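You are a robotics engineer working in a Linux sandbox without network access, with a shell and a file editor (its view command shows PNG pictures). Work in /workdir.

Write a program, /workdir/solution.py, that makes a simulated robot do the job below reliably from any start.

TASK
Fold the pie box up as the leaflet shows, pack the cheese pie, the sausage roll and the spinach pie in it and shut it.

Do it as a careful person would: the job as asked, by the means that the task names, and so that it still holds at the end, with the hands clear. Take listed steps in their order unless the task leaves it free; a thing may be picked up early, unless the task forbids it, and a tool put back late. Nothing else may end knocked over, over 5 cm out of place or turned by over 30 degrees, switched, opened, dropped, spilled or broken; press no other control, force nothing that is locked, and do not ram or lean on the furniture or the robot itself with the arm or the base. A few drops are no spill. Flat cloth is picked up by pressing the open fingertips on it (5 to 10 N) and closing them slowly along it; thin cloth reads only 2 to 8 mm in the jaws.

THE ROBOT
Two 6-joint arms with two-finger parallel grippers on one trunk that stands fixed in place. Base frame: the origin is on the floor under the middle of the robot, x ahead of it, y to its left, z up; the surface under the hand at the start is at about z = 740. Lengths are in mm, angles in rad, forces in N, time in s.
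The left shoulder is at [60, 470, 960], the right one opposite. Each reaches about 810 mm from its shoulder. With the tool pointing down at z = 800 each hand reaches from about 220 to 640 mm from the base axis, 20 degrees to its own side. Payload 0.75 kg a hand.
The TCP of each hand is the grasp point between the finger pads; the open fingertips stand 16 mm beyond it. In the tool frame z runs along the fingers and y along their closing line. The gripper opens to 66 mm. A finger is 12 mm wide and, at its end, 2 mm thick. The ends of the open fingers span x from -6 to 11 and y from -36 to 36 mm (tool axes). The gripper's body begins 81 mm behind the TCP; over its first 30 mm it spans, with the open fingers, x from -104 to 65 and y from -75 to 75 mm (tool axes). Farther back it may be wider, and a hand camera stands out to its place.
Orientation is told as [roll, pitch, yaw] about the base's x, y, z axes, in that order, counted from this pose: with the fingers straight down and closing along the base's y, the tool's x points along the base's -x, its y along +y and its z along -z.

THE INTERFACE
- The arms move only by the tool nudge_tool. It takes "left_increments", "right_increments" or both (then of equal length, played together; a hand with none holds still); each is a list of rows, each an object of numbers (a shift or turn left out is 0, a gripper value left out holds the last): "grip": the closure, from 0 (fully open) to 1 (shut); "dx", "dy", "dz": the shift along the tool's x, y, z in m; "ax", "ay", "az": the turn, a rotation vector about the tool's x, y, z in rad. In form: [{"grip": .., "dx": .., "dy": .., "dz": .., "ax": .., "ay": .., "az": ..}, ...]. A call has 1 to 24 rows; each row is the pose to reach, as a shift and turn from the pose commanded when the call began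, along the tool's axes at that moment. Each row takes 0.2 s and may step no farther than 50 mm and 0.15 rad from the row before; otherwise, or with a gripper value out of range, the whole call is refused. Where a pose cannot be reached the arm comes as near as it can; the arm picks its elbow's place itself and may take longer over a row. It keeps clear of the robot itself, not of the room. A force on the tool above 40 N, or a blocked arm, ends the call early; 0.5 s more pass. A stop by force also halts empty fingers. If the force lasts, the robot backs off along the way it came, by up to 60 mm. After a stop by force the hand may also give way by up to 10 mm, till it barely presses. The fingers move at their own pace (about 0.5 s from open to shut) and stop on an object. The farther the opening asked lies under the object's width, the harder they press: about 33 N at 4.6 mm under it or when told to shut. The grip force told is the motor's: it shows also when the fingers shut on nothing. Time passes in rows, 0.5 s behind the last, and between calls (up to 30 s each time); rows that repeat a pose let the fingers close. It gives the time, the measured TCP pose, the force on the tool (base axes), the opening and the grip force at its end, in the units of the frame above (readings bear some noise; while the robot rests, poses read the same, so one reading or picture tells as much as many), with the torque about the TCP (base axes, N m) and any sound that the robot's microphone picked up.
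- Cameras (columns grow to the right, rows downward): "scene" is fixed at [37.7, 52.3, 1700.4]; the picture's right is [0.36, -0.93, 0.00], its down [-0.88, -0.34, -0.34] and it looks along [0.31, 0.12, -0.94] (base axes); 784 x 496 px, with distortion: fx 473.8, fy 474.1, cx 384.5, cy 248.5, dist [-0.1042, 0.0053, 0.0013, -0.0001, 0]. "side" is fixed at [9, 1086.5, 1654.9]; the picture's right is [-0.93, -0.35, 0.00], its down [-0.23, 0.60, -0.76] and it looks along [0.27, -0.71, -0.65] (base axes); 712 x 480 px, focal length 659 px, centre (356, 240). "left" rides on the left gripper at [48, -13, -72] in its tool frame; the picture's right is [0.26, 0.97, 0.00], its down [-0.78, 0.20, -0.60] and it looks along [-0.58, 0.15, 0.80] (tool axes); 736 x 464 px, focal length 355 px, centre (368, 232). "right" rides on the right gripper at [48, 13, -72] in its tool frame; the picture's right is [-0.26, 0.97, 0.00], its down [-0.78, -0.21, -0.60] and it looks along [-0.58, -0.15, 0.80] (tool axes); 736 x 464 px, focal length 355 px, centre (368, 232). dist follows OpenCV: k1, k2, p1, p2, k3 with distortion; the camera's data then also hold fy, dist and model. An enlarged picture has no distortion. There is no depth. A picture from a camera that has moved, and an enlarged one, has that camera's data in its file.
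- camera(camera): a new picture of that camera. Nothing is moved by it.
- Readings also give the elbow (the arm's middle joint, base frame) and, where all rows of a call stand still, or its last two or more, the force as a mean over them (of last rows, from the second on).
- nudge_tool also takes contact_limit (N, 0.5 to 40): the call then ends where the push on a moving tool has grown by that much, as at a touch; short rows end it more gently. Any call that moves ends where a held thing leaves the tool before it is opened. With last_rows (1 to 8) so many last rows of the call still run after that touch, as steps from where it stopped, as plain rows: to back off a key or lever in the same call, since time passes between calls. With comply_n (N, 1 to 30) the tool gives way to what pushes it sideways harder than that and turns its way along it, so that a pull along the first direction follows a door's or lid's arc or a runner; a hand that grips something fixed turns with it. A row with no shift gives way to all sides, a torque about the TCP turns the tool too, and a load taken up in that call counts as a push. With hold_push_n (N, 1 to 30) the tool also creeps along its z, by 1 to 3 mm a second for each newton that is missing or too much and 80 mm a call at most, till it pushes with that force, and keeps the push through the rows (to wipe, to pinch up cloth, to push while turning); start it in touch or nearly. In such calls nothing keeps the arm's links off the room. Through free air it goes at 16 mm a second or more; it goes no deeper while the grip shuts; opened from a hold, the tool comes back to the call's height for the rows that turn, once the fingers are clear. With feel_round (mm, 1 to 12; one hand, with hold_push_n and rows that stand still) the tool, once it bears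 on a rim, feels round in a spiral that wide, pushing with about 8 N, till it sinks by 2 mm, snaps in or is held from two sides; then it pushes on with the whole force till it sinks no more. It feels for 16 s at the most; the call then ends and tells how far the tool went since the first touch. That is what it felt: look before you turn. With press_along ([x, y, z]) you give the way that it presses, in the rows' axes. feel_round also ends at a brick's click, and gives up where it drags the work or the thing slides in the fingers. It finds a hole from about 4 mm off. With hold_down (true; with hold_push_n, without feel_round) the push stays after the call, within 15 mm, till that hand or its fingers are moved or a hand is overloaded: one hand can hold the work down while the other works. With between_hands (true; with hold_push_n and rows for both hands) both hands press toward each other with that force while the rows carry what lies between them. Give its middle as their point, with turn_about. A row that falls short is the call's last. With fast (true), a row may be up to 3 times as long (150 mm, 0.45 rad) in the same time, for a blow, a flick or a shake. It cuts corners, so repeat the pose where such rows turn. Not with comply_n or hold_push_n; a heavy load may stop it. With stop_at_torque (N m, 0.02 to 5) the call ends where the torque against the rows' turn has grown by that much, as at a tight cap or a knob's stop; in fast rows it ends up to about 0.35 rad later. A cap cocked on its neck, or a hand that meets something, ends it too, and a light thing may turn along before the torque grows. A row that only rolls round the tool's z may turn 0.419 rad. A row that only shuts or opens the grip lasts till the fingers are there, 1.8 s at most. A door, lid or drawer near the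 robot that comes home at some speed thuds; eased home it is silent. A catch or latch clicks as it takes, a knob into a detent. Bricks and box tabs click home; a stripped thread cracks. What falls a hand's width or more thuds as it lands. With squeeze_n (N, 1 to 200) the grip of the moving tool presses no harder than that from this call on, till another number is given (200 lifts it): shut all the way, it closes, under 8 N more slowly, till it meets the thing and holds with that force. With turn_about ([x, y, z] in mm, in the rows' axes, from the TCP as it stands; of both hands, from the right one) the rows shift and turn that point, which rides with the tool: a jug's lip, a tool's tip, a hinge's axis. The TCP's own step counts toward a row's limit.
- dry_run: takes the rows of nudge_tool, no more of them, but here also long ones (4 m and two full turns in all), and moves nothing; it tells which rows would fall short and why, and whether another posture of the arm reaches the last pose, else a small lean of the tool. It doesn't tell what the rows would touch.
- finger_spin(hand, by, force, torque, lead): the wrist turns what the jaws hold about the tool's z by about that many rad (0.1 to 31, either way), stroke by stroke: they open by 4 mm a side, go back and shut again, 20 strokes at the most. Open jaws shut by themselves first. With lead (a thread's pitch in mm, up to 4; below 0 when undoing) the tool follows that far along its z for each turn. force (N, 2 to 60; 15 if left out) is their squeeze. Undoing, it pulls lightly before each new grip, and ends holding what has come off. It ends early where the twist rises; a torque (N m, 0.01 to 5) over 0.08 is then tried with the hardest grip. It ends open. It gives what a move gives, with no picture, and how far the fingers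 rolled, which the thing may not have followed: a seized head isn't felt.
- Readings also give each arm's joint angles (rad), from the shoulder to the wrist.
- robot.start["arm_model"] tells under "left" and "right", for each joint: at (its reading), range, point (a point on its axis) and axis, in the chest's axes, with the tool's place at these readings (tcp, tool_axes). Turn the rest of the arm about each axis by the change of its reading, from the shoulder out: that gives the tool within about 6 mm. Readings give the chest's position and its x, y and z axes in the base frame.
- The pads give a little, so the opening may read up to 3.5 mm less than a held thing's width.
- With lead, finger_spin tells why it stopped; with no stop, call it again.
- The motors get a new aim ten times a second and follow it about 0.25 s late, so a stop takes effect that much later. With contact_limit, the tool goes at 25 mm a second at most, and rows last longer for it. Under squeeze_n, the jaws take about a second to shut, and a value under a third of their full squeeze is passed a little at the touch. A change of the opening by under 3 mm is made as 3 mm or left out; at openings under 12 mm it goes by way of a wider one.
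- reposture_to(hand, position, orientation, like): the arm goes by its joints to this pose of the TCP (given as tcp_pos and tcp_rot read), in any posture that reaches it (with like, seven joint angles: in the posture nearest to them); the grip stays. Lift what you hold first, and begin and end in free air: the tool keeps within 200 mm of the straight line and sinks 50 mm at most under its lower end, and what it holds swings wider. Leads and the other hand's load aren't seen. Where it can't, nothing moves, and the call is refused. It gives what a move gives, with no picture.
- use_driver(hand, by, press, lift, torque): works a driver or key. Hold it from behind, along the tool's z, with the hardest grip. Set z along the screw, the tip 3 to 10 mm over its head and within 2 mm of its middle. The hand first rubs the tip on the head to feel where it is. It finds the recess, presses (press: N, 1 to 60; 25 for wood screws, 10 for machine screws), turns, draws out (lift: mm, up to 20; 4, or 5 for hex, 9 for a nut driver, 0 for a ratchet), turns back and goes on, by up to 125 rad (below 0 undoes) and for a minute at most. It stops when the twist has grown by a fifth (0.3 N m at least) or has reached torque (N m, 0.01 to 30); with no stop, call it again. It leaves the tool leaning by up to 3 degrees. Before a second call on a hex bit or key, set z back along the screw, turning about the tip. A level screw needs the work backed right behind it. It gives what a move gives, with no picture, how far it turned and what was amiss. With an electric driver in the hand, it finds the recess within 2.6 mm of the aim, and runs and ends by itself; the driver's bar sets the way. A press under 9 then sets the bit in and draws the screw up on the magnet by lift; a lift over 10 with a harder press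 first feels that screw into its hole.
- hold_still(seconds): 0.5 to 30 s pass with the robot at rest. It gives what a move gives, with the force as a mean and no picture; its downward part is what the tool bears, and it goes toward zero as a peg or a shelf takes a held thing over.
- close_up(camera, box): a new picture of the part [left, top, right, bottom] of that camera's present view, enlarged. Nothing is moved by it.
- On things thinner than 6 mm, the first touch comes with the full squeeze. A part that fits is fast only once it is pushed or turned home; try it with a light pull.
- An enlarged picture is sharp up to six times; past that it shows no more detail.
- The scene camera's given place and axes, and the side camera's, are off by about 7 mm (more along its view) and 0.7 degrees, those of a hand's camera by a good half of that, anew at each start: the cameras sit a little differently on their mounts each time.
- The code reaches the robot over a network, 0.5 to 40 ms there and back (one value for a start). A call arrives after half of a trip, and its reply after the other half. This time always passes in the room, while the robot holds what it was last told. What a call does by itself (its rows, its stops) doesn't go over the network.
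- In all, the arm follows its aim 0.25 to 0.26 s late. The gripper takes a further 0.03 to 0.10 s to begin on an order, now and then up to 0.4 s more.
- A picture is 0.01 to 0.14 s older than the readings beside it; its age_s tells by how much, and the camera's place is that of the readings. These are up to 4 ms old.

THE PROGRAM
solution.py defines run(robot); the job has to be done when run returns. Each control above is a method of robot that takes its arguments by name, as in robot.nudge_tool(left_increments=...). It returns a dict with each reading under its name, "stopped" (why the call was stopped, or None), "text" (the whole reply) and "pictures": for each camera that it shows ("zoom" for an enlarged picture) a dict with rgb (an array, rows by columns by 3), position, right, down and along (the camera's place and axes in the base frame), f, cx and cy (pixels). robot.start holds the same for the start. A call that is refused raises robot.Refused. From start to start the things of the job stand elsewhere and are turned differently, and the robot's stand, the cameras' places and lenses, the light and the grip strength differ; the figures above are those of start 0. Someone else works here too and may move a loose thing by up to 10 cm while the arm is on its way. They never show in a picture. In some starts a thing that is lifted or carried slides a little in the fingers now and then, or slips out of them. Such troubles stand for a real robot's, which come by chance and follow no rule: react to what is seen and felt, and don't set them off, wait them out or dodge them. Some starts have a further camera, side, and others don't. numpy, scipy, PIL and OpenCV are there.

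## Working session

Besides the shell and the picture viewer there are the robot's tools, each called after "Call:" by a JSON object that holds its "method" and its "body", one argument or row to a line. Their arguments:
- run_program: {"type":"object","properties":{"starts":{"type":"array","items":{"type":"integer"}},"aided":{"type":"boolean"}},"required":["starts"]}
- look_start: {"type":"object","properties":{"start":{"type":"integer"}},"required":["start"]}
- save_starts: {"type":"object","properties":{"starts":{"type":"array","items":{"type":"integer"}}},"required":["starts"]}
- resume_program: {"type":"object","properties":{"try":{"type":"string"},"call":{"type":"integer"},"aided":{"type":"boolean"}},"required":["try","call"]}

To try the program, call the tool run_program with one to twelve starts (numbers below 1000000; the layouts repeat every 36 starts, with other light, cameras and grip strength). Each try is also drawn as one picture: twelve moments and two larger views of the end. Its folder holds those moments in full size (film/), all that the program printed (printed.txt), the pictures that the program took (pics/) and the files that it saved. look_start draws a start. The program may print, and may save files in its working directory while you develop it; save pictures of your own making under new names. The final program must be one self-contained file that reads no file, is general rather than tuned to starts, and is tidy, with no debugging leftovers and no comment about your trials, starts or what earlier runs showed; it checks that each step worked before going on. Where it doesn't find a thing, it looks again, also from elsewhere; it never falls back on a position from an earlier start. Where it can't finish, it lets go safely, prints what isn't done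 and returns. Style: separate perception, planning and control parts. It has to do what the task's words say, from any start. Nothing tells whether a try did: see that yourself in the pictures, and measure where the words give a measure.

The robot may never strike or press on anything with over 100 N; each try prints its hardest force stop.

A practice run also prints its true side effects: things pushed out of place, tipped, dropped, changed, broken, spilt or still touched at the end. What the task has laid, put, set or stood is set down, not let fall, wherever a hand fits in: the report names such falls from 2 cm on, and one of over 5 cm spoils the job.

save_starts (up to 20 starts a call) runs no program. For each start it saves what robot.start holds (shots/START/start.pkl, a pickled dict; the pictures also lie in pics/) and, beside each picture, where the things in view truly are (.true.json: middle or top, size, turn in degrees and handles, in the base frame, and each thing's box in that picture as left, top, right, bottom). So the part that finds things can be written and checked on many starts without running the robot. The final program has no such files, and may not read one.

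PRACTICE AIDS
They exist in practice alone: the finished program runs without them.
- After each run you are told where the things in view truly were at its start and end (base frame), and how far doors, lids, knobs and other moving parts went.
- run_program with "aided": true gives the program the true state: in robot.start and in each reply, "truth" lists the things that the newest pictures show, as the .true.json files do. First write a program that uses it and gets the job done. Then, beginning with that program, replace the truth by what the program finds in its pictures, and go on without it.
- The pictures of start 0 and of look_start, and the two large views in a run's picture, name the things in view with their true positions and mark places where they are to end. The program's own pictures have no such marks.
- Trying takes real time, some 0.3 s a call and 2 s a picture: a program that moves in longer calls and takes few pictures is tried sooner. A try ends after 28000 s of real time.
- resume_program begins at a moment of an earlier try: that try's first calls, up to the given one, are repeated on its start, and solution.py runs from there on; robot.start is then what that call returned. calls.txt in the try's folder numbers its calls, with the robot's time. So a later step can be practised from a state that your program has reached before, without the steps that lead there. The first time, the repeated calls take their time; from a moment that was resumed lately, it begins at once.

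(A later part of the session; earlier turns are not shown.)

```bash
cd /workdir && sed -n 44,192p src/k_job.py
```

```text
    def angles(self):
        return self.world.box.angles

    @property
    def locked(self):
        """The sides both of whose tabs have been heard to click home."""
        return [side for side in SIDES if self.tabs[side] >= 2]

    def steps(self):
        """Each step's name, whether it is done, how it is done, and how it may have left the creases if it fails."""
        angles = self.angles if self.box else Box(Pose()).angles

        def unsure(*names):
            return [{name: angles[name] for name in names}]

        yield "find the things", self.surveyed, self.survey, []
        for wall in WALLS:
            yield f"raise the {wall} wall", angles[wall] > 62, partial(self.raise_wall, wall), unsure(wall, f"left {wall} ear")
        for side in ("right", "left"):
            outer, top, inner = (f"{side} {part}" for part in ("outer", "top", "inner"))
            rolled = angles[top] > 30
            for wall in WALLS:
                ear = f"{side} {wall} ear"
                yield f"fold the {ear} in", rolled or angles[ear] > 70, partial(self.fold_ear, side, wall), unsure(ear)
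            yield f"raise the {side} side", rolled or angles[outer] > 35, partial(self.raise_side, side), unsure(outer)
            if side == "right":
                yield "set the back wall upright", rolled or angles["back"] > 82, self.square_back, unsure("back")
            shapes = [dict(zip((outer, top, inner), shape)) for shape in ((48, 0, 0), (51, 57, 37), (90, 82, 98))]
            yield f"roll and lock the {side} side", side in self.locked, partial(self.lock_side, side), shapes
        for name in BERTHS:
            yield f"pack the {name}", name in self.world.packed, partial(self.pack, name), []
        yield "fold the lid's left wing", angles["left wing"] > 80, partial(self.fold_wing, "left"), unsure("left wing")
        yield "fold the tuck flap", angles["tuck"] > 48, self.fold_tuck, unsure("tuck")
        yield "fold the lid's right wing", angles["right wing"] > 80, partial(self.fold_wing, "right"), unsure("right wing")
        yield "shut the lid", angles["lid"] > 84, self.shut, unsure("lid", "tuck")

    def run(self):
        tries = Counter()
        while True:
            left = [(name, step, outcomes) for name, done, step, outcomes in self.steps() if not done]
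            if not left or tries[left[0][0]] >= self.TRIES:
                break
            tries[left[0][0]] += 1
            self.attempt(*left[0])
        self.clear_hands()
        print("Not done: " + "; ".join(step[0] for step in left) if left else "The box is folded, packed and shut.")

    def attempt(self, name, step, outcomes):
        try:
            step()
        except (Trouble, self.hands.robot.Refused) as trouble:
            print(f"Could not {name}: {trouble}")
            self.recover(outcomes)

    def clear_hands(self):
        """Sets down what is held, lets go and takes both hands out of the way, as far as that can be done."""
        moves = [self.put_back] + [partial(self.withdraw, hand) for hand in HANDS if hand not in self.holds]
        moves += [partial(move, hand) for hand in self.holds for move in (self.let_go, self.withdraw)]
        for move in moves:
            try:
                move()
            except (Trouble, self.hands.robot.Refused) as trouble:
                print("While clearing the hands: %s" % trouble)
        self.holds = {}

    def withdraw(self, hand):
        hands = self.hands
        if np.abs(hands.goal[hand] - hands.arms[hand].home).max() > 0.05:
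            hands.ease_off(hand, max(hands.width(hand), 26))
            try:
                hands.draw_back(hand, 50)
            finally:
                hands.home(hand)

    def put_back(self):
        """Sets a pastry that is still in the hand down where it was taken."""
        if self.carried is not None:
            (stroke, frame), self.carried = self.carried, None
            if self.hands.width(stroke.hand) > 15:
                self.hands.enter(stroke, frame, keep_grip=True)
                self.hands.send({stroke.hand: self.hands.line(stroke.hand, frame @ stroke.end + UP, step=12)})
                self.hands.jaws(stroke.hand, OPEN, 3, squeeze_n=200)

    def recover(self, outcomes):
        self.clear_hands()
        if self.surveyed:
            try:
                self.look(*outcomes, mm=25, degrees=12, doubt=45 if len(outcomes) == 1 else 7)
            except Trouble as trouble:
                print(f"While looking again: {trouble}")

    def survey(self):
        hands, world = self.hands, self.world
        hands.send({hand: hands.swing(hand, arm.home) for hand, arm in hands.arms.items()}, dict.fromkeys(HANDS, OPEN))
        view = self.eyes.table()
        fit = find_box([view], {}, {})
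        if fit.agreement < 0.6:
            raise Trouble("the blank is not to be seen")
        world.box = fit.box
        self.find_things(view)
        self.calibrate()
        self.find_things(self.eyes.table())
        self.surveyed = True

    def find_things(self, view):
        world, reach = self.world, np.vstack(outlines(self.box))
        leaflet = find_leaflet(view) or on_table(reach[:, 0].max(), 0, 0)
        world.leaflet = leaflet @ Pose((max(0, leaflet.inverse()(reach)[:, 0].max() + 4), 0, 0))
        world.near_edge = reach[:, 0].min()
        world.tray = find_tray(view)
        if world.tray is not None:
            world.table_end = on_table(0, TRAY.placed(world.tray).points[:, 1].min(), 0)
        world.pastries = find_pastries(view, self.box, leaflet, list(PASTRIES))

    def calibrate(self):
        sightings = {}
        for hand in HANDS:
            sightings[hand] = []
            for q in self.planner.viewpoints(hand):
                self.hands.go(hand, q)
                sightings[hand] += filter(None, [self.eyes.sight_blank(hand, self.box)])
            self.hands.home(hand)
            if len(sightings[hand]) < 3:
                raise Trouble("the %s hand's camera does not see the blank well" % hand)
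        fit = Fit([self.eyes.overhead(np.vstack(outlines(self.box)))], self.box, floating(15, 2), {}).solve()
        if not close_to(fit.box.pose, self.box.pose, 25, 4):
            raise Trouble("the blank has been moved")
        self.eyes.scene, pose = calibrate(self.hands.arms, Sighting(fit, 0.1), sightings)
        self.world.box = Box(pose)

    def creases(self):
        """Where each crease is taken to be while it isn't worked on, and how many degrees it may be off."""
        result = {name: (angle, 3) if angle > 10 else (0, 2) for name, angle in self.angles.items() if name != "floor"}
        if self.angles["back"] > 10:
            result["back"] = self.angles["back"], 7
        for side in self.locked:
            result.update({side + " " + part: (90, 0) for part in ("back ear", "front ear", "outer", "top", "inner")})
            result.update(dict.fromkeys(WALLS, (89, 1)))
        return result

    def look(self, *expected, mm=8, degrees=4, doubt=20):
        """Brings what is known of the box up to date; expected are guesses at the creases that were worked on."""
        creases, pose_doubt, pivot = self.creases(), lying(mm, degrees), (0, 0, 0)
        for hold in self.holds.values():
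            pose_doubt += vec(0, 0, 1.5, rad(1.2), rad(1.2), 0)
            if hold.lifted:
                pose_doubt[3], pivot = rad(4), PIVOTS[hold.lifted]
            if hold.lifted == "right":
                creases.update({"left top": (6, 3), "left inner": (4, 3)})
```

```bash
cd /workdir && cat src/f_see.py src/g2_eyes.py
```

```text
CARD_WARMTH = 0.35


class View:
    """A picture without distortion and the pose of its camera, with what it shows of card, of shading and of the arms.

    Card is told from the grey table and the black arms by its warm colour. The colour cast and the brightness are
    taken from the part of the picture around the focus points.
    """

    def __init__(self, picture, pose, focus, slack=0.0):
        self.pose, self.slack, self.f = pose, slack, picture["f"]
        self.centre = vec(picture["cx"], picture["cy"]) - 0.5
        rgb = cv2.GaussianBlur(picture["rgb"].astype(np.float32), (0, 0), 0.8) + 6
        self.size = np.array(rgb.shape[1::-1])
        self.light = np.log(rgb.mean(2))
        self.scale = norm(np.mean(focus, 0) - pose.p) / self.f
        warmth = np.log(rgb[..., 0] / rgb[..., 2])
        pixels = self.project(focus)
        x0, y0 = np.clip(pixels.min(0) - 25, 0, self.size - 120).astype(int)
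        x1, y1 = np.clip(pixels.max(0) + 25, (x0 + 120, y0 + 120), self.size).astype(int)
        near, light = warmth[y0:y1:3, x0:x1:3], self.light[y0:y1:3, x0:x1:3]
        self.card = (warmth - np.median(near[near < np.percentile(near, 10) + 0.14])) / CARD_WARMTH
        dark = (self.light < np.percentile(light, 80) - 0.8) & (self.card < 0.55)
        hidden = cv2.morphologyEx(dark.astype(np.uint8), cv2.MORPH_OPEN, self.disc(3))
        self.hidden = cv2.dilate(cv2.morphologyEx(hidden, cv2.MORPH_CLOSE, self.disc(8)), self.disc(3))
        self.shrink = max(1, round(1.6 / self.scale))
        self.vote = np.clip((self.card - 0.5) / 0.3, -1, 1) * (1 - self.hidden) * (self.card < 1.7)
        self.coarse_vote = self.shrunk(self.vote)

    def shrunk(self, layer):
        columns, rows = self.size // self.shrink
        part = layer[:rows * self.shrink, :columns * self.shrink].astype(np.float32)
        return cv2.resize(part, (columns, rows), interpolation=cv2.INTER_AREA)

    def disc(self, mm):
        side = 2 * max(1, round(mm / self.scale / 2)) + 1
        return cv2.getStructuringElement(cv2.MORPH_ELLIPSE, (side, side))

    def project(self, points):
        local = (np.asarray(points, float) - self.pose.p) @ self.pose.R
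        return local[..., :2] / np.maximum(local[..., 2:], 8) * self.f + self.centre

    @staticmethod
    def sample(layer, pixels, outside=0):
        return cv2.remap(layer, pixels.astype(np.float32), None, cv2.INTER_LINEAR, borderValue=outside)

    def mask(self, shapes, shrink=1):
        """Where the convex hulls of these sets of points lie in the picture."""
        mask = np.zeros(self.size[::-1] // shrink, np.uint8)
        for shape in shapes:
            pixels = np.clip((self.project(shape) + 0.5) / shrink - 0.5, -2000, 2000)
            cv2.fillConvexPoly(mask, cv2.convexHull(np.int32(pixels * 16)), 1, shift=4)
        return mask

    def cover(self, shapes, votes):
        """The sum of a shrunk layer over these shapes, in square mm."""
        mask = self.mask(shapes, self.shrink)
        return cv2.mean(votes, mask)[0] * cv2.countNonZero(mask) * (self.scale * self.shrink) ** 2

    def from_above(self, layer, low, high, z, grid):
        """A layer as it lies on the level z between two corners; rows run along x and columns along y."""
        x, y = np.meshgrid(*(np.arange(a, b, grid) for a, b in zip(low, high)), indexing="ij")
        smooth = cv2.GaussianBlur(layer.astype(np.float32), (0, 0), max(0.3, 0.4 * grid / self.scale))
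        return cv2.remap(smooth, self.project(np.dstack([x, y, np.full(x.shape, z)])).astype(np.float32), None,
                         cv2.INTER_LINEAR, borderMode=cv2.BORDER_REPLICATE)


def blank_map():
    """For each square millimetre of the flat blank, the number of the panel that covers it."""
    chart = np.full((600, 600), -1, np.int16)
    for number, panel in enumerate(PANELS.values()):
        cv2.fillPoly(chart, [np.int32((panel.corners[:, 1::-1] + 299.5) * 16)], number, shift=4)
    return chart


BLANK_MAP = blank_map()
RIM = np.vstack([panel.rim for panel in PANELS.values()])
RIM_NORMALS = np.vstack([panel.normals for panel in PANELS.values()])
RIM_OWNERS = np.concatenate([[number] * len(panel.rim) for number, panel in enumerate(PANELS.values())])


class Edges:
    """The points of the box's edges that a view should show, each with the way out of its panel across the sight."""

    def __init__(self, box, view, every=1):
        frames = list(box.frames().values())
        self.R, self.p = np.array([f.R for f in frames]), np.array([f.p for f in frames])
        self.eye, owners = view.pose.p, RIM_OWNERS[::every]
        R = self.R[owners]
        points = np.einsum("nij,nj->ni", R, RIM[::every]) + self.p[owners]
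        outward, up = np.einsum("nij,nj->ni", R, RIM_NORMALS[::every]), R[:, :, 2]
        rays = points - self.eye
        ranges = np.linalg.norm(rays, axis=1)
        across = np.cross(np.cross(up, outward), rays / ranges[:, None])
        length = np.linalg.norm(across, axis=1)
        across *= (np.sign((across * outward).sum(1)) / np.maximum(length, 1e-6))[:, None]
        points += up * np.sign((across * up).sum(1))[:, None]
        pixels = view.project(points)
        keep = (length > 0.3) & (rays @ view.pose.R[:, 2] > 30) & ((pixels > 4) & (pixels < view.size - 5)).all(1)
        points, across, owners, up, ranges = (a[keep] for a in (points, across, owners, up, ranges))
        beyond = (self.hits(points + 2.5 * across) - 1) * ranges
        before = (self.hits(points - 0.7 * across) - 1) * ranges
        beyond[owners, np.arange(len(owners))] = before[owners, np.arange(len(owners))] = np.inf
        flush = (np.abs(beyond) < 8) & (np.abs(self.R[:, :, 2] @ up.T) > 0.93)
        keep = (before.min(0) > -3) & (beyond.min(0) > -6) & ~flush.any(0)
        self.outer = np.isinf(beyond.min(0))[keep]
        self.points, self.across, self.owners = points[keep], across[keep], owners[keep]

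    def hits(self, targets):
        """For each panel and target, the share of the way from the eye to the target at which the panel is met."""
        eye = np.einsum("kji,kj->ki", self.R, self.eye - self.p)[:, None]
        rays = (targets - self.eye) @ self.R
        shares = (1 - eye[..., 2]) / np.where(rays[..., 2] == 0, 1e-9, rays[..., 2])
        cells = np.clip(eye[..., :2] + shares[..., None] * rays[..., :2] + 300, 0, 599).astype(int)
        met = BLANK_MAP[cells[..., 0], cells[..., 1]] == np.arange(len(PANELS))[:, None]
        return np.where(met & (shares > 0), shares, np.inf)

    def responses(self, view, reach):
        """Offsets across the edges, how much each looks like the edge (0 to 1), and which points are not hidden."""
        step = max(0.4, 0.65 * view.scale)
        count = int(np.ceil(reach / step)) + 6
        offsets = np.arange(-count, count + 1) * step
        if not len(self.points):
            return offsets[6:-6], np.zeros((0, len(offsets) - 12)), np.zeros(0, bool)
        start = view.project(self.points)
        pixels = start[:, None] + (view.project(self.points + self.across) - start)[:, None] * offsets[:, None]
        card, light = np.clip(view.sample(view.card, pixels), 0, 1.15), view.sample(view.light, pixels)
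        hidden = view.sample(view.hidden, pixels, 1)[:, 6:-6] > 0
        outline = card[:, 4:-8] - card[:, 8:-4]
        shading = np.abs(light[:, 5:-7] - light[:, 7:-5] - (light[:, :-12] - light[:, 12:]) / 6)
        strength = np.where(self.outer[:, None], np.maximum(outline, 0), shading / (shading + 0.08))
        return offsets[6:-6], strength * ~hidden, ~hidden[:, hidden.shape[1] // 2]


def outlines(box):
    return [frame(PANELS[name].corners) for name, frame in box.frames().items()]


def hanging_on(name):
    """The numbers of a panel and of all that hang on it."""
    names = {name}
    for other, panel in PANELS.items():
        if panel.parent in names:
            names.add(other)
    return [number for number, other in enumerate(PANELS) if other in names]


def climb(score, x, strides):
    """Changes one unknown at a time by its stride, for as long as the score grows."""
    best = score(x)
    for _ in range(8):
        before = best
        for i, stride in strides.items():
            for change in (stride, -stride):
                trial = x + change * np.eye(len(x))[i]
                value = score(trial)
                if value > best:
                    best, x = value, trial
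                    break
        if best == before:
            break
    return x


class Fit:
    """Fits the box to views. Its pose may be off by so many mm and by so many rad about a point of its own, the pivot;
    each crease may be off by so many degrees."""

    def __init__(self, views, box, pose_doubt, doubts, pivot=(0, 0, 0)):
        self.views, self.prior, self.pivot = views, box, box.pose(pivot)
        self.names = [name for name in PANELS if doubts.get(name)]
        shifts = [view.slack for view in views for _ in range(3)]
        self.doubt = np.maximum(np.r_[pose_doubt, [doubts[name] for name in self.names], shifts], 1e-6)
        self.x = np.zeros(len(self.doubt))
        self.creases = {name: 6 + i for i, name in enumerate(self.names)}
        self.covariance, self.matched, self.missed = np.diag(self.doubt ** 2), 0, 0

    def box_at(self, x, view=None):
        """The box for these unknowns; for a view, moved by as much as that view's camera is off."""
        pose = Pose(self.pivot + x[:3], turn(x[3:6])) @ (self.prior.pose + -self.pivot)
        if view is not None:
            pose += x[self.shift_of(view)]
        return Box(pose, {**self.prior.angles, **{n: self.prior.angles[n] + x[i] for n, i in self.creases.items()}})

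    def shift_of(self, view):
        first = 6 + len(self.names) + 3 * self.views.index(view)
        return slice(first, first + 3)

    @property
    def box(self):
        return self.box_at(self.x)

    @property
    def agreement(self):
        """The share of the outline in view that is found where it should be."""
        return self.matched / (self.matched + self.missed + 3)

    def spread(self, name):
        """How far the crease's angle is still in doubt."""
        return float(np.sqrt(self.covariance[self.creases[name], self.creases[name]]))

    def cover(self, x):
        shapes = outlines(self.box_at(x))
        return sum(view.cover(shapes, view.coarse_vote) for view in self.views) - 25 * np.sum((x / self.doubt) ** 2)

    def shading(self, x):
        score = 0.0
        for view in self.views:
            edges = Edges(self.box_at(x, view), view, 2)
            _, strength, clear = edges.responses(view, 1.5)
            score += np.sum((strength.max(1, initial=0) - 0.35)[clear])
        return score

    def climb(self, indices, steps):
        lever = np.r_[1, 1, 1, 150, 150, 150, [rad(150) if name in ("back", "lid") else rad(70) for name in self.names]]
        for step in steps:
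            self.x = climb(self.cover, self.x, {i: step / lever[i] for i in indices if step / lever[i] < 2 * self.doubt[i]})

    def scan(self, name, edges=True):
        """Tries a crease at all angles that it may have."""
        i, angle = self.creases[name], self.prior.angles[name]
        step = 1.5 if name in ("back", "lid", "front") and edges else 3.0
        best = -np.inf, self.x
        for change in np.arange(max(-2.5 * self.doubt[i], -6 - angle), min(2.5 * self.doubt[i], 140 - angle), step):
            x = self.x.copy()
            x[i] = change
            best = max(best, (self.cover(x) / 40 + (self.shading(x) if edges else 0), x), key=lambda pair: pair[0])
        self.x = best[1]

    def slopes(self, edges, view):
        """How far each edge point moves across the sight with each unknown."""
        J = np.zeros((len(edges.points), len(self.x)))
        J[:, :3] = J[:, self.shift_of(view)] = edges.across
        J[:, 3:6] = np.cross(edges.points - self.pivot - self.x[:3], edges.across)
        for name, i in self.creases.items():
            number, panel = list(PANELS).index(name), PANELS[name]
            frame = Pose(edges.p[number], edges.R[number])
            moved = np.cross(frame.R @ panel.axis, edges.points - frame(panel.pivot))
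            J[:, i] = (moved * edges.across).sum(1) * rad(1) * np.isin(edges.owners, hanging_on(name))
        return J

    def refine(self, reaches, without=()):
        """Draws the box's edges to the nearest edges in the views, searching ever less far."""
        skipped = [number for name in without for number in hanging_on(name)]
        for reach in reaches:
            rows, self.matched, self.missed = [], 0, 0
            for view in self.views:
                edges = Edges(self.box_at(self.x, view), view)
                offsets, strength, clear = edges.responses(view, reach)
                clear &= ~np.isin(edges.owners, skipped)
                strength = strength * np.exp(-0.5 * (offsets / reach) ** 2)
                peak = strength.max(1, initial=0)
                hill = np.maximum(strength - 0.6 * peak[:, None], 0)
                hill *= np.abs(offsets - offsets[strength.argmax(1)][:, None]) < 3.5 * (offsets[1] - offsets[0])
                found = hill @ offsets / (hill.sum(1) + 1e-9)
                good = clear & (peak > 0.3)
                weight = np.where(edges.outer, 1.0, 0.25) / max(1.0, view.scale / 0.7) ** 2
                rows.append(np.c_[self.slopes(edges, view), found, weight][good])
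                self.matched += int(np.sum(good & edges.outer))
                self.missed += int(np.sum(clear & ~good & edges.outer))
            rows = np.vstack(rows)
            J, found, step = rows[:, :-2] * self.doubt, rows[:, -2], np.zeros(len(self.x))
            for _ in range(4):
                weight = rows[:, -1] / (1 + ((found - J @ step) / (0.3 * reach)) ** 2)
                scaled = np.linalg.inv((J.T * weight) @ J + np.eye(len(step)))
                step = scaled @ (J.T @ (weight * found) - self.x / self.doubt)
            self.x, self.covariance = self.x + step * self.doubt, scaled * np.outer(self.doubt, self.doubt)

    def solve(self):
        moving = [i for i in range(6 + len(self.names)) if self.doubt[i] > 1e-5]
        unsure = [name for name, i in self.creases.items() if self.doubt[i] >= 8]
        self.climb([i for i in moving if i < 6], (32, 16, 8))
        for name in unsure:
            self.scan(name, edges=False)
        self.climb(moving, (8, 4, 2))
        small = [name for name in unsure if name not in ("back", "front")]
        if small:
            self.refine((5, 3), without=small)
        for name in small:
            self.scan(name)
        self.refine((5, 4, 3, 2.5, 2, 2))
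        return self


def lying(mm, degrees):
    """The doubt about the pose of a box that lies on the table."""
    return vec(mm, mm, 0, 0, 0, rad(degrees))


def floating(mm, degrees):
    return vec(mm, mm, mm, *[rad(degrees)] * 3)


def find_box(views, angles, doubts):
    """Searches the whole table for a box with its creases at about these angles."""
    view, low, high = views[0], (200, -350), (620, 560)
    mass = cv2.GaussianBlur(np.maximum(view.from_above(view.vote, low, high, TABLE + 10, 10), 0), (0, 0), 7)
    middle = np.add(low, 10 * np.array(np.unravel_index(mass.argmax(), mass.shape)))
    own_middle = np.mean([shape.mean(0) for shape in outlines(Box(Pose(), angles))], 0)
    fits = []
    for yaw in rad(np.arange(0, 360, 20)):
        pose = on_table(*(middle - (turn((0, 0, yaw)) @ own_middle)[:2]), yaw)
        fits.append(Fit(views, Box(pose, angles), lying(100, 40), doubts))
        fits[-1].climb((0, 1), (30, 15))
    best = sorted(fits, key=lambda fit: -fit.cover(fit.x))[:4]
    return max((fit.solve() for fit in best), key=lambda fit: fit.matched - fit.missed)


def camera_pose(picture):
    return Pose(picture["position"], nearest_rotation(np.array([picture[key] for key in ("right", "down", "along")]).T))


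class Eyes:
    """Takes the pictures and finds the things in them."""

    def __init__(self, motion):
        self.motion, self.arms = motion, motion.arms
        self.pictures = dict(motion.robot.start["pictures"])
        for name in ("scene",) + HANDS:
            if name not in self.pictures:
                self.pictures[name] = motion.robot.camera(camera=name)["pictures"][name]
        self.scene = camera_pose(self.pictures["scene"])

    def enlarged(self, camera, box=None):
        height, width = self.pictures[camera]["rgb"].shape[:2]
        reply = self.motion.robot.close_up(camera=camera, box=[int(edge) for edge in box or (0, 0, width, height)])
        return reply["pictures"]["zoom"]

    def overhead(self, focus, margin=40):
        """The scene camera's view of some points."""
        picture = self.pictures["scene"]
        local = self.scene.inverse()(focus)
        pixels = local[:, :2] / local[:, 2:] * picture["f"] + (picture["cx"], picture["cy"])
        size = np.array(picture["rgb"].shape[1::-1])
        low, high = pixels.min(0), pixels.max(0)
        half = size / 2 * min(1.0, np.max((high - low + 2 * margin * picture["f"] / local[:, 2].mean()) / size))
        middle = np.clip((low + high) / 2, half, size - half)
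        return View(self.enlarged("scene", [*(middle - half), *(middle + half)]), self.scene, focus, 0.7)

    def lens(self, hand, picture):
        """Where a picture says that a hand's camera sits on the tool."""
        return self.arms[hand].nominal(self.arms[hand].q).inverse() @ camera_pose(picture)

    def from_hand(self, hand, focus, slack=1.5):
        arm, picture = self.arms[hand], self.enlarged(hand)
        view = View(picture, arm.pose() @ self.lens(hand, picture) @ arm.mount, focus, slack)
        view.lens = self.lens(hand, picture)
        return view

    def faces(self, hand, point):
        """Whether a point is near and before a hand's camera."""
        local = self.arms[hand].pose().inverse()(point) - (48, 0, -72)
        return norm(local) < 380 and unit(local) @ vec(-0.58, 0, 0.81) > 0.6

    def table(self):
        corners = [(x, y, TABLE) for x in (200, 720) for y in (-450, 550)]
        return self.overhead(np.array(corners, float))

    def box(self, guesses, pose_doubt, doubts, pivot):
        """The best fit of the box, starting from each guess at it."""
        focus = np.vstack(outlines(guesses[0]))
        views = [self.overhead(focus, 25 + 1.5 * pose_doubt[0])]
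        views += [self.from_hand(hand, focus) for hand in HANDS if self.faces(hand, guesses[0].pose((0, 0, 30)))]
        fits = [Fit(views, box, pose_doubt, doubts, pivot).solve() for box in guesses]
        return max(fits, key=lambda fit: fit.cover(fit.x))

    def sight_blank(self, hand, box):
        """What a hand's camera makes of the flat blank, for calibrating; None if it isn't seen well."""
        view = self.from_hand(hand, np.vstack(outlines(box)), 0)
        fit = Fit([view], box, floating(25, 5), {}).solve()
        if fit.agreement < 0.75 or fit.matched < 50:
            return None
        return self.arms[hand].q.copy(), view.lens, Sighting(fit, 0.9)
```

```bash
cd /workdir && cat src/g_find.py src/j_hands.py; cat dev/looks.py; cat dev/hook.py
```

```text
TRAY_SIZE = vec(140, 280)
LEAFLET_WIDTH = 420
LEAFLET_LEAN = rad(24)
SEARCHED = vec(170, -600), vec(720, 400)


def find_leaflet(view):
    """The middle of the leaflet's foot: the nearest long straight line across the back of the table."""
    low, high, grid = vec(530, -400), vec(820, 650), 2.0
    light = view.from_above(view.light, low, high, TABLE, grid)
    open_table = cv2.erode(np.uint8(view.from_above(view.vote, low, high, TABLE, grid) < -0.7), np.ones((5, 5)))
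    along, across = (np.abs(cv2.Sobel(light, -1, *order)) / 8 for order in ((0, 1), (1, 0)))
    line = cv2.dilate(np.clip((along - 2 * across) / 0.025, 0, 1).astype(np.float32), np.ones((3, 1))) * open_table
    supports = {}
    for slope in np.tan(rad(np.arange(-12, 12.1, 0.5))):
        shear = vec(1, 0, 0, slope, 1, -slope * line.shape[1] / 2).reshape(2, 3)
        sheared = cv2.warpAffine(line, shear, line.shape[::-1], flags=cv2.INTER_LINEAR | cv2.WARP_INVERSE_MAP)
        supports[slope] = cv2.blur(sheared, (int(LEAFLET_WIDTH / grid), 1), borderType=cv2.BORDER_CONSTANT)
    slope = max(supports, key=lambda slope: np.sum(supports[slope].max(1) ** 4))
    strong = np.nonzero(supports[slope].max(1) > 0.5)[0]
    if not len(strong):
        return None
    row, column = strong[0] + 1, supports[slope][strong[0]:strong[0] + 8].sum(0).argmax()
    return on_table(*(low + grid * vec(row + slope * (column - line.shape[1] / 2), column)), -np.arctan(slope))


def rounded(length, width, radius):
    """The outline of a rectangle with round corners."""
    angles = rad(np.arange(7.5, 360, 15))
    directions = np.c_[np.cos(angles), np.sin(angles)]
    return np.sign(directions) * (vec(length, width) / 2 - radius) + radius * directions


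def best_match(layer, low, grid, inner, outer, weights, yaws):
    """The score and the pose at which a pattern, with a weight within inner and one out to outer, suits a layer best."""
    half, best = int(np.linalg.norm(outer, axis=1).max() / grid) + 1, (-np.inf, None)
    padded = cv2.copyMakeBorder(layer.astype(np.float32), *[half] * 4, cv2.BORDER_CONSTANT)
    for yaw in rad(yaws):
        pattern = np.zeros((2 * half + 1, 2 * half + 1), np.float32)
        for outline, weight in zip((outer, inner), weights[::-1]):
            corners = (outline @ turn((0, 0, yaw))[:2, :2].T)[:, ::-1] / grid + half
            cv2.fillConvexPoly(pattern, np.int32(corners * 16), weight, shift=4)
        scores = cv2.matchTemplate(padded, pattern / np.abs(pattern).sum(), cv2.TM_CCORR)
        if scores.max() > best[0]:
            best = scores.max(), on_table(*(low + grid * np.array(np.unravel_index(scores.argmax(), scores.shape))), yaw)
    return best


def find_tray(view):
    """The tray's pose, by its dark rim."""
    grid = 3.0
    light = view.from_above(view.light, *SEARCHED, TABLE + 7, grid)
    rim = np.clip(cv2.morphologyEx(light, cv2.MORPH_BLACKHAT, np.ones((7, 7))) / 0.2, 0, 1)
    score, pose = best_match(rim, SEARCHED[0], grid, rounded(*(TRAY_SIZE - 18), 2), rounded(*(TRAY_SIZE - 2), 6), (0, 1),
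                             np.arange(0, 180, 2))
    return pose if score > 0.45 else None


class Pastry:
    """A kind of pastry: its length, width and height, and the radius of its corners."""

    def __init__(self, length, width, height, radius):
        self.length, self.width, self.height, self.radius = length, width, height, radius
        self.round = length == width
        rings = [(self.outline(-inset), z) for inset, z in ((2, 4), (0, 8), (0, height - 3), (5, height + 3))]
        self.points = np.vstack([np.c_[ring, np.full(len(ring), z)] for ring, z in rings])
        self.solid = block(-length / 2, length / 2, -width / 2, width / 2, 0, height + 4, 15)

    def outline(self, margin=0):
        return rounded(self.length + 2 * margin, self.width + 2 * margin, self.radius + margin)


PASTRIES = {"cheese pie": Pastry(64, 54, 21, 9), "spinach pie": Pastry(54, 54, 20, 27), "sausage roll": Pastry(87, 33, 22, 14)}


def crust(view, box):
    """From 1 where the view shows pastry to -1 where it doesn't; 0 where an arm or the box is in the way."""
    warmth = cv2.morphologyEx(cv2.GaussianBlur(view.card, (0, 0), 0.6 / view.scale), cv2.MORPH_CLOSE, view.disc(6))
    eye, screens = view.pose.p, []
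    for name, frame in box.frames().items():
        outside = frame.inverse()(eye)[2] < 0
        if name in ("lid", "tuck") or "wing" in name or outside and name.split()[-1] in ("front", "back", "outer"):
            screens.append(frame(PANELS[name].corners))
    level = 1.0 + 0.6 * cv2.dilate(view.mask(outlines(box)), view.disc(6))
    return np.clip((warmth - level) / 0.25, -1, 1) * (1 - view.hidden) * (1 - view.mask(screens))


def find_pastries(view, box, leaflet, names):
    """The poses of those named pastries that the view shows."""
    low, grid = SEARCHED[0], 2.5
    layer = view.from_above(crust(view, box), *SEARCHED, TABLE + 14, grid)
    x, y = low[:, None, None] + grid * np.indices(layer.shape)
    layer[leaflet.inverse()(np.dstack([x, y, np.full(x.shape, TABLE)]))[..., 0] > 0] = -1
    if layer.max() < 0.5:
        return {}
    rows, columns = np.nonzero(layer > 0.5)
    first = np.maximum([rows.min() - 12, columns.min() - 12], 0)
    layer, low = layer[first[0]:rows.max() + 12, first[1]:columns.max() + 12].copy(), low + grid * first
    found = {}
    while len(found) < len(names):
        matches = {name: best_match(layer, low, grid, kind.outline(), kind.outline(9), (1, -1),
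                                    [0] if kind.round else np.arange(0, 180, 6))
                   for name, kind in PASTRIES.items() if name in names and name not in found}
        name = max(matches, key=lambda name: matches[name][0])
        score, pose = matches[name]
        if score < 0.45:
            break
        found[name] = pose
        corners = (pose(np.c_[PASTRIES[name].outline(2), np.zeros(24)])[:, :2] - low)[:, ::-1] / grid
        cv2.fillConvexPoly(layer, np.int32(corners * 16), -1, shift=4)
    return found


def fit_pastry(view, box, name, pose):
    """The pastry's pose near the given one, and the share of its shape there that the view shows as pastry."""
    kind, votes = PASTRIES[name], view.shrunk(crust(view, box))

    def moved(x):
        return pose @ Pose((x[0], x[1], 0), turn((0, 0, x[2])))

    def score(x):
        return view.cover([moved(x)(kind.points)], votes) - 0.1 * (x[0] ** 2 + x[1] ** 2) - 100 * x[2] ** 2

    x = np.zeros(3)
    for step in (8, 4, 2, 1, 0.5):
        x = climb(score, x, {0: step, 1: step} if kind.round else {0: step, 1: step, 2: step / 30})
    return moved(x), score(x) / max(view.cover([moved(x)(kind.points)], np.ones_like(votes)), 1000)


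class Sighting:
    """Where one view puts the blank, and how sure that is, allowing for the play of what carries the camera."""

    def __init__(self, fit, play):
        self.camera, self.pose = fit.views[0].pose, fit.box.pose
        carried = np.eye(6)
        carried[:3, 3:] = -cross_matrix(self.pose.p - self.camera.p)
        carried *= play * vec(1, 1, 1, 0.005, 0.005, 0.005)
        self.whiten = np.linalg.inv(np.linalg.cholesky(fit.covariance[:6, :6] + carried @ carried.T))

    def error(self, camera, blank):
        """How ill it agrees with the camera and the blank being at these poses."""
        expected = self.camera @ camera.inverse() @ blank
        return self.whiten @ np.r_[expected.p - self.pose.p, turn_vector(expected.R @ self.pose.R.T)]


def calibrate(arms, overview, sightings):
    """Finds the joints' offsets and where the arms and the cameras truly sit, from views of the blank.

    sightings lists for each hand its posture, its camera's place on the tool and the Sighting. The arms are put right;
    the poses of the scene camera and of the blank are returned.
    """
    arm_doubt = np.r_[rad([0.4, 0.4, 0.4, 2, 2, 2]), 3, 3, 3, [0.007] * 3, 2, 2, 2, [0.007] * 3]
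    doubt = np.r_[30, 30, 0.1, 7, 7, 10, [0.012] * 3, arm_doubt, arm_doubt]
    start = on_table(*overview.pose.p[:2], Box(overview.pose).yaw)

    def apply(x):
        x = x * doubt
        for arm, own in zip(arms.values(), x[9:].reshape(2, -1)):
            shoulder = Pose(arm.shoulder)
            arm.offsets, arm.mount = own[:6], small_pose(own[6:12])
            arm.stand = shoulder @ small_pose(own[12:]) @ shoulder.inverse()
        return overview.camera @ small_pose(x[3:9]), start @ small_pose(vec(x[0], x[1], 0, 0, 0, x[2]))

    def errors(x):
        camera, blank = apply(x)
        return np.concatenate([x, overview.error(camera, blank)] + [
            sighting.error(arm.pose(q) @ lens @ arm.mount, blank)
            for hand, arm in arms.items() for q, lens, sighting in sightings[hand]])

    return apply(least_squares(errors, np.zeros(len(doubt)), loss="soft_l1", f_scale=2.5, ftol=1e-4).x)


class Hands(Motion):
    """Moves that keep clear of what is known to stand around. A move that is cut short raises Trouble."""

    def __init__(self, robot, world):
        super().__init__(robot)
        self.world = world

    def space(self, hand, box=None, without=None):
        other = self.arms[OTHER[hand]]
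        parts = {"other " + name: part for name, part in arm_parts(other, other.q, self.width(other.name)).items()}
        return Space(self.arms[hand], {**self.world.things(without), **parts}, box)

    def send(self, rows, widths=None, **options):
        grips = {hand: 1 - np.clip(np.asarray(width, float) / OPEN, 0, 1) for hand, width in (widths or {}).items()}
        stop = self.play(rows, grips, **options)
        if stop or "out of reach" in self.reply["text"]:
            raise Trouble(stop or "a hand could not reach its place")

    def check(self, hand, postures, widths, without=None):
        space = self.space(hand, without=without)
        for q, width in zip(postures, np.broadcast_to(widths, len(postures))):
            gap, part, thing = space.nearest(q, width, ("table", "tray"))
            if gap < (-12 if thing.startswith("other") else -3 if thing in PASTRIES else 1):
                raise Trouble("the %s hand's %s would meet the %s" % (hand, part, thing))

    def go(self, hand, q, width=None):
        """Goes to a posture round whatever is in the way; the wrist is turned over or back high up."""
        arm = self.arms[hand]
        if q[4] * self.goal[hand][4] < 0:
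            self.go(hand, arm.gate(q[4] > 0), width)
            self.reposture(hand, arm.gate(q[4] < 0))
        self.regain(hand)
        if np.abs(q - self.goal[hand]).max() < 1e-3 and width is None:
            return
        space, widest = self.space(hand, self.world.box), max(self.width(hand), width or 0)
        route = space.route(self.goal[hand], q, widest) or space.route(self.goal[hand], q, widest, 12)
        if route is None:
            raise Trouble("the %s hand finds no way round the %s" % (hand, space.nearest(q, widest)[2]))
        self.send({hand: self.swing(hand, *route)}, {} if width is None else {hand: width})

    def home(self, *hands):
        for hand in hands:
            self.go(hand, self.arms[hand].home)

    def glide(self, hand, *poses, step=30.0, rest=0, width=None, without=None, **options):
        """Goes along straight lines."""
        postures = self.line(hand, *poses, step=step, rest=rest)
        self.check(hand, postures, self.width(hand), without)
        self.send({hand: postures}, {} if width is None else {hand: width}, **options)

    def jaws(self, hand, width, rows=1, **options):
        self.send({hand: [self.goal[hand]] * rows}, {hand: width}, **options)

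    def draw_back(self, hand, distance):
        self.glide(hand, self.meant(hand) @ Pose((0, 0, -distance)), step=20)

    def enter(self, stroke, frame, keep_grip=False):
        """Goes to the start of a stroke."""
        pose, width = stroke.keys[0]
        q = self.arms[stroke.hand].posture(frame @ pose, slack=0.15, over=stroke.over)
        if q is None:
            raise Trouble("the %s hand cannot reach %s" % (stroke.hand, np.round(frame(pose.p))))
        self.go(stroke.hand, q, None if keep_grip else width)

    def perform(self, stroke, frame, legs=slice(1, None), keep_grip=False, without=None):
        """Makes these legs of a stroke, coming to rest after each."""
        hand = stroke.hand
        for leg in stroke.legs[legs]:
            postures, widths = self.postures(hand, [frame @ pose for pose, _ in leg]), [width for _, width in leg]
            self.check(hand, postures, widths, without)
            self.send({hand: postures}, {} if keep_grip else {hand: widths})

    def toward(self, hand, q, rows):
        return [self.goal[hand] + (q - self.goal[hand]) * (i + 1) / rows for i in range(rows)]

    def from_here(self, hand, poses, tip=TIP):
        """Postures for poses that start from where a pushing arm truly is."""
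        return self.postures(hand, poses, tip, seed=self.arms[hand].q)

    def bear(self, hand, force, q=None, tip=TIP, rows=4):
        """Pushes with a force against what holds the tip back."""
        arm = self.arms[hand]
        self.send({hand: self.toward(hand, arm.loaded(arm.q if q is None else q, force, tip), rows)})

    def ease_off(self, hand, width):
        """Stops pushing and opens the jaws to that width."""
        self.send({hand: self.toward(hand, self.arms[hand].q.copy(), 3)}, {hand: width}, squeeze_n=200)

    def unload(self, hand, shift):
        """Stops pushing and goes off by the shift."""
        pose, count = self.pose(hand), 1 + int(norm(shift) / 15)
        away = self.from_here(hand, [pose + shift * (i + 1) / count for i in range(count)])
        self.send({hand: self.toward(hand, self.arms[hand].q.copy(), 2) + away})

    def pin(self, hand, force):
        """Presses the shut fingers down, somewhat along their own line so that they don't skid."""
        way = 0.25 * unit(self.pose(hand).R[:, 2] * (1, 1, 0)) - UP
        self.bear(hand, 0.6 * force * way, self.goal[hand])
        gain = 0.8
        for _ in range(3):
            self.bear(hand, gain * force * way, rows=2)
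            missing = force - self.force(hand)[2]
            if abs(missing) < 3:
                break
            gain = min(gain + 0.8 * missing / force, 1.3)

    def pry(self, hand, edge, outward, length):
        """From the table beside a flap: slides a fingertip against its edge and, pushing on, lifts it by friction."""
        arm, tip, down, push = self.arms[hand], fingertip(OPEN / 2), 9, 9
        self.bear(hand, -0.7 * down * UP, self.goal[hand], tip)
        start = self.pose(hand)
        slide = -outward * ((start(tip) - edge) @ outward + 3)
        rows = [arm.loaded(q, -down * (UP + 0.8 * outward), tip)
                for q in self.from_here(hand, [start + slide * share for share in np.linspace(0, 1, 5)], tip)]
        self.send({hand: self.toward(hand, rows[0], 2) + rows[1:]})
        self.bear(hand, -down * UP - (push + 3) * outward, tip=tip)
        start, angles = self.pose(hand), rad(np.arange(0, 61, 5))
        spokes = [outward * np.cos(angle) + UP * np.sin(angle) for angle in angles]
        arc = [Pose(start(tip) + (spoke - outward) * length, turn(0.35 * angle * np.cross(outward, UP)) @ start.R) @ Pose(-tip)
               for spoke, angle in zip(spokes, angles)]
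        rows = [arm.loaded(q, -push * spoke, tip) for q, spoke in zip(self.from_here(hand, arc, tip), spokes)]
        self.send({hand: self.toward(hand, rows[0], 2) + rows[1:]})
        self.unload(hand, 25 * spokes[-1])

    def drag(self, paths, push=10):
        """Presses shut fingers on the blank and takes it along, leading by its friction; paths gives each hand's poses."""
        pressing = {"hold_push_n": push, "press": -UP}
        for hand, poses in paths.items():
            self.go(hand, self.arms[hand].posture(poses[0] + 27 * UP, slack=0.1), 0)
            self.glide(hand, poses[0] + 8 * UP)
        self.send({hand: [self.goal[hand]] * 9 for hand in paths}, **pressing)
        rows = {}
        for hand, poses in paths.items():
            rise = (self.meant(hand).p - poses[0].p) * UP
            postures = self.postures(hand, [pose + rise for pose in poses[1:]])
            steps = np.diff([pose(TIP) for pose in poses], axis=0)
            pulls = [0.6 * push * step / max(norm(step), 2.0) for step in steps]
            rows[hand] = [self.arms[hand].loaded(q, pull) for q, pull in zip(postures, pulls)]
            rows[hand] += [rows[hand][-1], postures[-1], postures[-1]]
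        self.send(rows, **pressing)
        self.send({hand: self.line(hand, self.meant(hand) + 50 * UP) for hand in paths})
# offline access to recorded looks
exec(open('/workdir/dev/tsee.py').read()); exec(open('/workdir/src/g2_eyes.py').read())
import os
SH={n:{'front':'FW','back':'BW','lid':'LID','tuck':'TK'}.get(n) or ''.join(w[0] for w in n.split()).upper() for n in PANELS}
def fv(v,p=0): return '[%s]'%' '.join('%.*f'%(p,x) for x in v)
def unraw(r): return Box(Pose(r[0],r[1]),r[2])
def rundirs(spec):
    "62 or 62:5"
    r,_,s=str(spec).partition(':'); return sorted(glob.glob('/workdir/runs/%03d_start%s'%(int(r),s or '*')))
def looks(spec):
    for d in rundirs(spec):
        for L in pickle.load(open(d+'/rec.pkl','rb'))['looks']: L['dir']=d; L['n']=L['pics'][-1]['n']; yield L
def views(L):
    M=picmap(L['dir']); P=[load(M[m['n']]) for m in L['pics']]
    return P,[View(p,Pose(m['p'],m['R']),m['focus'],m['slack']) for p,m in zip(P,L['pics'])]

def picmap(d):
    n=[int(l.split()[0]) for l in open(d+'/calls.txt') if 'close_up' in l]; f=sorted(glob.glob(d+'/pics/*_zoom.png'),key=lambda x:int(os.path.basename(x).split('_')[0]))
    return dict(zip(n[len(n)-len(f):],f))

# ---------------------------------------------------------------- dev hook
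import pickle, time, os, traceback
np.set_printoptions(precision=1, suppress=True, linewidth=200)
_LOG=open('log.txt','w')
def log(*a):
    _LOG.write(' '.join(str(x) for x in a)+'\n'); _LOG.flush()
TN={'front wall':'front','back wall':'back','lid':'lid','tuck flap':'tuck'}
for _s in('left','right'): TN.update({_s+' front ear':_s+' front ear',_s+' back ear':_s+' back ear',_s+' outer wall':_s+' outer',_s+' wall top':_s+' top',_s+' inner wall':_s+' inner',_s+' lid wing':_s+' wing'})
SH={n:{'front':'FW','back':'BW','lid':'LID','tuck':'TK'}.get(n) or ''.join(w[0] for w in n.split()).upper() for n in PANELS}
class T: box=None; ang={}; mid={}; pies={}; n=0; looks=[]; pics=[]; mute=set(); cpu=0
def fv(v): return '[%s]'%' '.join('%.0f'%x for x in v)
def note_truth(r):
    pts={}
    for t in r.get('truth') or []:
        n=t['name']
        if n=='pie box': T.box=on_table(*t['centre'][:2],rad(t['yaw'])); T.tilt=t['tilt']; pts['floor']=t['centre']
        elif n[8:] in TN and n.startswith('pie box'): T.ang[TN[n[8:]]]=t['now']; pts[TN[n[8:]]]=t['centre']
        elif n in PASTRIES or n=='pastry tray': T.pies[n]=t
    if 'floor' in pts and T.tilt>1:
        F=own_frames(T.ang); k=[n for n in pts if n in('floor','front','back','lid','tuck','left outer','right outer','left wing','right wing')]
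        mid=lambda n:(PANELS[n].corners.min(0)+PANELS[n].corners.max(0))/2
        A=np.array([F[n](mid(n)) for n in k]); B=np.array([pts[n] for n in k],float)
        if len(k)>3:
            R=Rotation.align_vectors(B-B.mean(0),A-A.mean(0))[0].as_matrix(); T.box=Pose(np.array(pts['floor'])-R@UP,R)
def tbox(): return Box(T.box,T.ang)
def st(b,thr=3.5):
    tl=deg(np.arccos(min(1,b.pose.R[2,2])))
    return 'box(%.0f,%.0f,%.0f)%s '%(*b.pose.p[:2],deg(b.yaw),' z%.0f tilt%.0f'%(b.pose.p[2]-TABLE,tl) if tl>1 else '')+' '.join('%s=%.0f'%(SH[n],a) for n,a in b.angles.items() if abs(a)>thr and not(n in T.mute and abs(a-90)<4))
def pies():
    return ' '.join('%s%s/%d/%d'%(k[:2],fv(T.box.inverse()(t['centre'])),(t['yaw']-deg(Box(T.box).yaw)+90)%180-90,t['tilt']) for k,t in T.pies.items() if k in PASTRIES and norm(T.box.inverse()(t['centre']))<130)
class Proxy:
    def __init__(s,r): s.r=r; s.start=r.start; s.Refused=r.Refused; note_truth(r.start)
    def __getattr__(s,n):
        def f(**k):
            r=getattr(s.r,n)(**k); T.n+=1; note_truth(r); s.job.trace(n,k,r); return r
        return f
_View=View.__init__
def _view(s,picture,pose,focus,slack=0.0):
    _View(s,picture,pose,focus,slack); s.meta=dict(n=T.n,p=pose.p,R=pose.R,focus=np.array(focus),slack=slack,f=picture['f'],cx=picture['cx'],cy=picture['cy']); T.pics.append(s.meta)
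View.__init__=_view
_solve=Fit.solve
def _s(s): T.fit=s; return _solve(s)
Fit.solve=_s
raw=lambda b:(b.pose.p,b.pose.R,dict(b.angles))
class Dev(Job):
    TRIES=2
    def __init__(s,robot):
        p=Proxy(robot); p.job=s; s.trace=lambda *a:None; super().__init__(p); del s.trace; s.last=''
    def trace(s,n,k,r):
        if n not in('nudge_tool','reposture_to','hold_still'): return
        snd=[l[:110] for l in r['text'].split('\n') if any(x in l for x in('sound','heard','out of reach'))]
        now=st(tbox()) if T.box else ''
        pk=getattr(s,'step','').startswith('pack') and T.pies.get(s.step[9:]) if 'right_increments' in k else None
        if pk:
            a=s.hands.arms['right']; tp=a.pose(np.array(r['right_joint angles'])[JOINTS]); log('    #%d pk w%.0f F%s in tool %s z%.0f yaw%.0f tilt%.0f'%(T.n,r['right_width'],fv(r['right_contact_force']),fv(tp.inverse()(pk['centre'])),pk['centre'][2]-TABLE,pk['yaw'],pk['tilt']))
        if now!=s.last or snd or r['stopped']:
            o=[]
            for h in HANDS:
                if h+'_increments' in k:
                    a=s.hands.arms[h]; q=np.array(r[h+'_joint angles'])[JOINTS]; B=T.box or s.box.pose
                    o.append('%s%s w%.0f F%s'%(h[0],fv(B.inverse()(a.pose(q)(TIP))),r[h+'_width'],fv(B.R.T@r[h+'_contact_force'])))
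            log('    #%d t%.0f'%(T.n,r['time_s']),*o,now,(r['stopped'] or '')[:90],*snd); s.last=now
    def perceive(s,guesses,pose_doubt,doubts,pivot):
        box=guesses[0]; T.pics=[]; t=time.process_time(); err=None
        if TRUTH:
            fit=s.eyes.box(guesses,pose_doubt,doubts,pivot); b=fit.box; ag='ag%.2f/%d'%(fit.agreement,fit.matched)
        else:
            ag=''
            try: b=super().perceive(guesses,pose_doubt,doubts,pivot); ag="ag%.2f/%d"%(T.fit.agreement,T.fit.matched)
            except Trouble as e: b=box; err=e
        if T.box:
            tb=tbox(); d=tb.pose.inverse()@b.pose; e=['%s%+.0f'%(SH[n],b.angles[n]-a) for n,a in tb.angles.items() if abs(b.angles[n]-a)>4]
            log('  look #%d v%d %s %.1fs d%s r%s'%(T.n,len(T.pics),ag,time.process_time()-t,fv(d.p),fv(deg(turn_vector(d.R)))),*e,'LOST' if err else '')
        else: log('  look #%d'%T.n,st(b),'LOST' if err else '')
        T.looks.append(dict(pics=T.pics,prior=raw(box),pose_doubt=pose_doubt,doubts=doubts,pivot=pivot,truth=raw(tbox()) if T.box else None,step=s.step,got=raw(b),pies=dict(T.pies),arms={h:(a.pose().p,a.pose().R,s.hands.width(h)) for h,a in s.hands.arms.items()},holds=list(s.holds),q={h:a.q.copy() for h,a in s.hands.arms.items()}))
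        if err: raise err
        return tbox() if TRUTH else b
    def spot(s,hand,name):
        p=super().spot(hand,name); t=T.pies.get(name)
        if t: log('  spot #%d'%T.n,name,'scene',fv(s.world.pastries[name].p[:2]-t['centre'][:2]),'hand',p and fv(p.p[:2]-t['centre'][:2]),p and '%.0f'%((deg(Box(p).yaw)-t['yaw']+90)%180-90))
        return p
    def attempt(s,name,step,creases):
        s.step=name; log('== %s  #%d t%.0f cpu%.0f'%(name,T.n,s.hands.reply['time_s'],time.process_time()),st(tbox()) if T.box else '',pies() if T.box else '')
        if STOP and name.startswith(STOP): raise StopIteration
        def g():
            try: step()
            except Exception as e: log('!! %s: %s'%(name,e),'<'.join(f.name for f in traceback.extract_tb(e.__traceback__)[:0:-1])); raise
        super().attempt(name,g,creases)
        T.mute|={n for n in PANELS if any(n.startswith(x) and 'wing' not in n for x in s.locked)}
        if name.startswith('find'):
            for h,a in s.hands.arms.items(): log('  cal',h,deg(a.offsets),a.mount.p,a.stand(a.shoulder)-a.shoulder)
            if T.box and s.box: d=T.box.inverse()@s.box.pose; log('  blank err',d.p,deg(turn_vector(d.R)),'leaflet',s.world.leaflet.p,'tray',s.world.tray and s.world.tray.p,list(s.world.pastries))
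        s.states=getattr(s,'states',{}); h=s.hands
        s.states[T.n]=pickle.dumps(pack_state((s.world,s.holds,dict(s.tabs),s.surveyed,s.eyes.scene,h.aim,h.goal,h.way,h.sure,{k:(a.offsets,a.mount,a.stand) for k,a in h.arms.items()})))
        pickle.dump(dict(looks=T.looks,states=s.states),open('rec.pkl','wb'))
def pack_state(x):
    if isinstance(x,dict): return {k:pack_state(v) for k,v in x.items()}
    if isinstance(x,(tuple,list)): return type(x)(pack_state(v) for v in x)
    if isinstance(x,(Pose,Box,World,Hold)): return {'__c':type(x).__name__,**pack_state(vars(x))}
    return x
def unpack_state(x):
    if isinstance(x,dict):
        d={k:unpack_state(v) for k,v in x.items() if k!='__c'}
        if '__c' not in x: return d
        o=object.__new__(globals()[x['__c']]); o.__dict__.update(d); return o
    return type(x)(unpack_state(v) for v in x) if isinstance(x,(tuple,list)) else x
def run(robot):
    j=Dev(robot)
    if STATE:
        h=j.hands; w,j.holds,tabs,j.surveyed,j.eyes.scene,h.aim,h.goal,h.way,h.sure,cal=unpack_state(pickle.loads(STATE[1])); j.world.__dict__.update(vars(w)); T.n=STATE[0]; j.tabs.update(tabs if isinstance(tabs,dict) else dict.fromkeys(tabs,2))
        for k,a in h.arms.items(): a.offsets,a.mount,a.stand=cal[k]
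        T.ang=dict(j.angles); j.eyes.table(); j.step='resume'
    try: j.run()
    except StopIteration: pass
    log('END t%.0f cpu%.0f'%(j.hands.reply['time_s'],time.process_time()),st(tbox()) if T.box else '',pies() if T.box else '')
```

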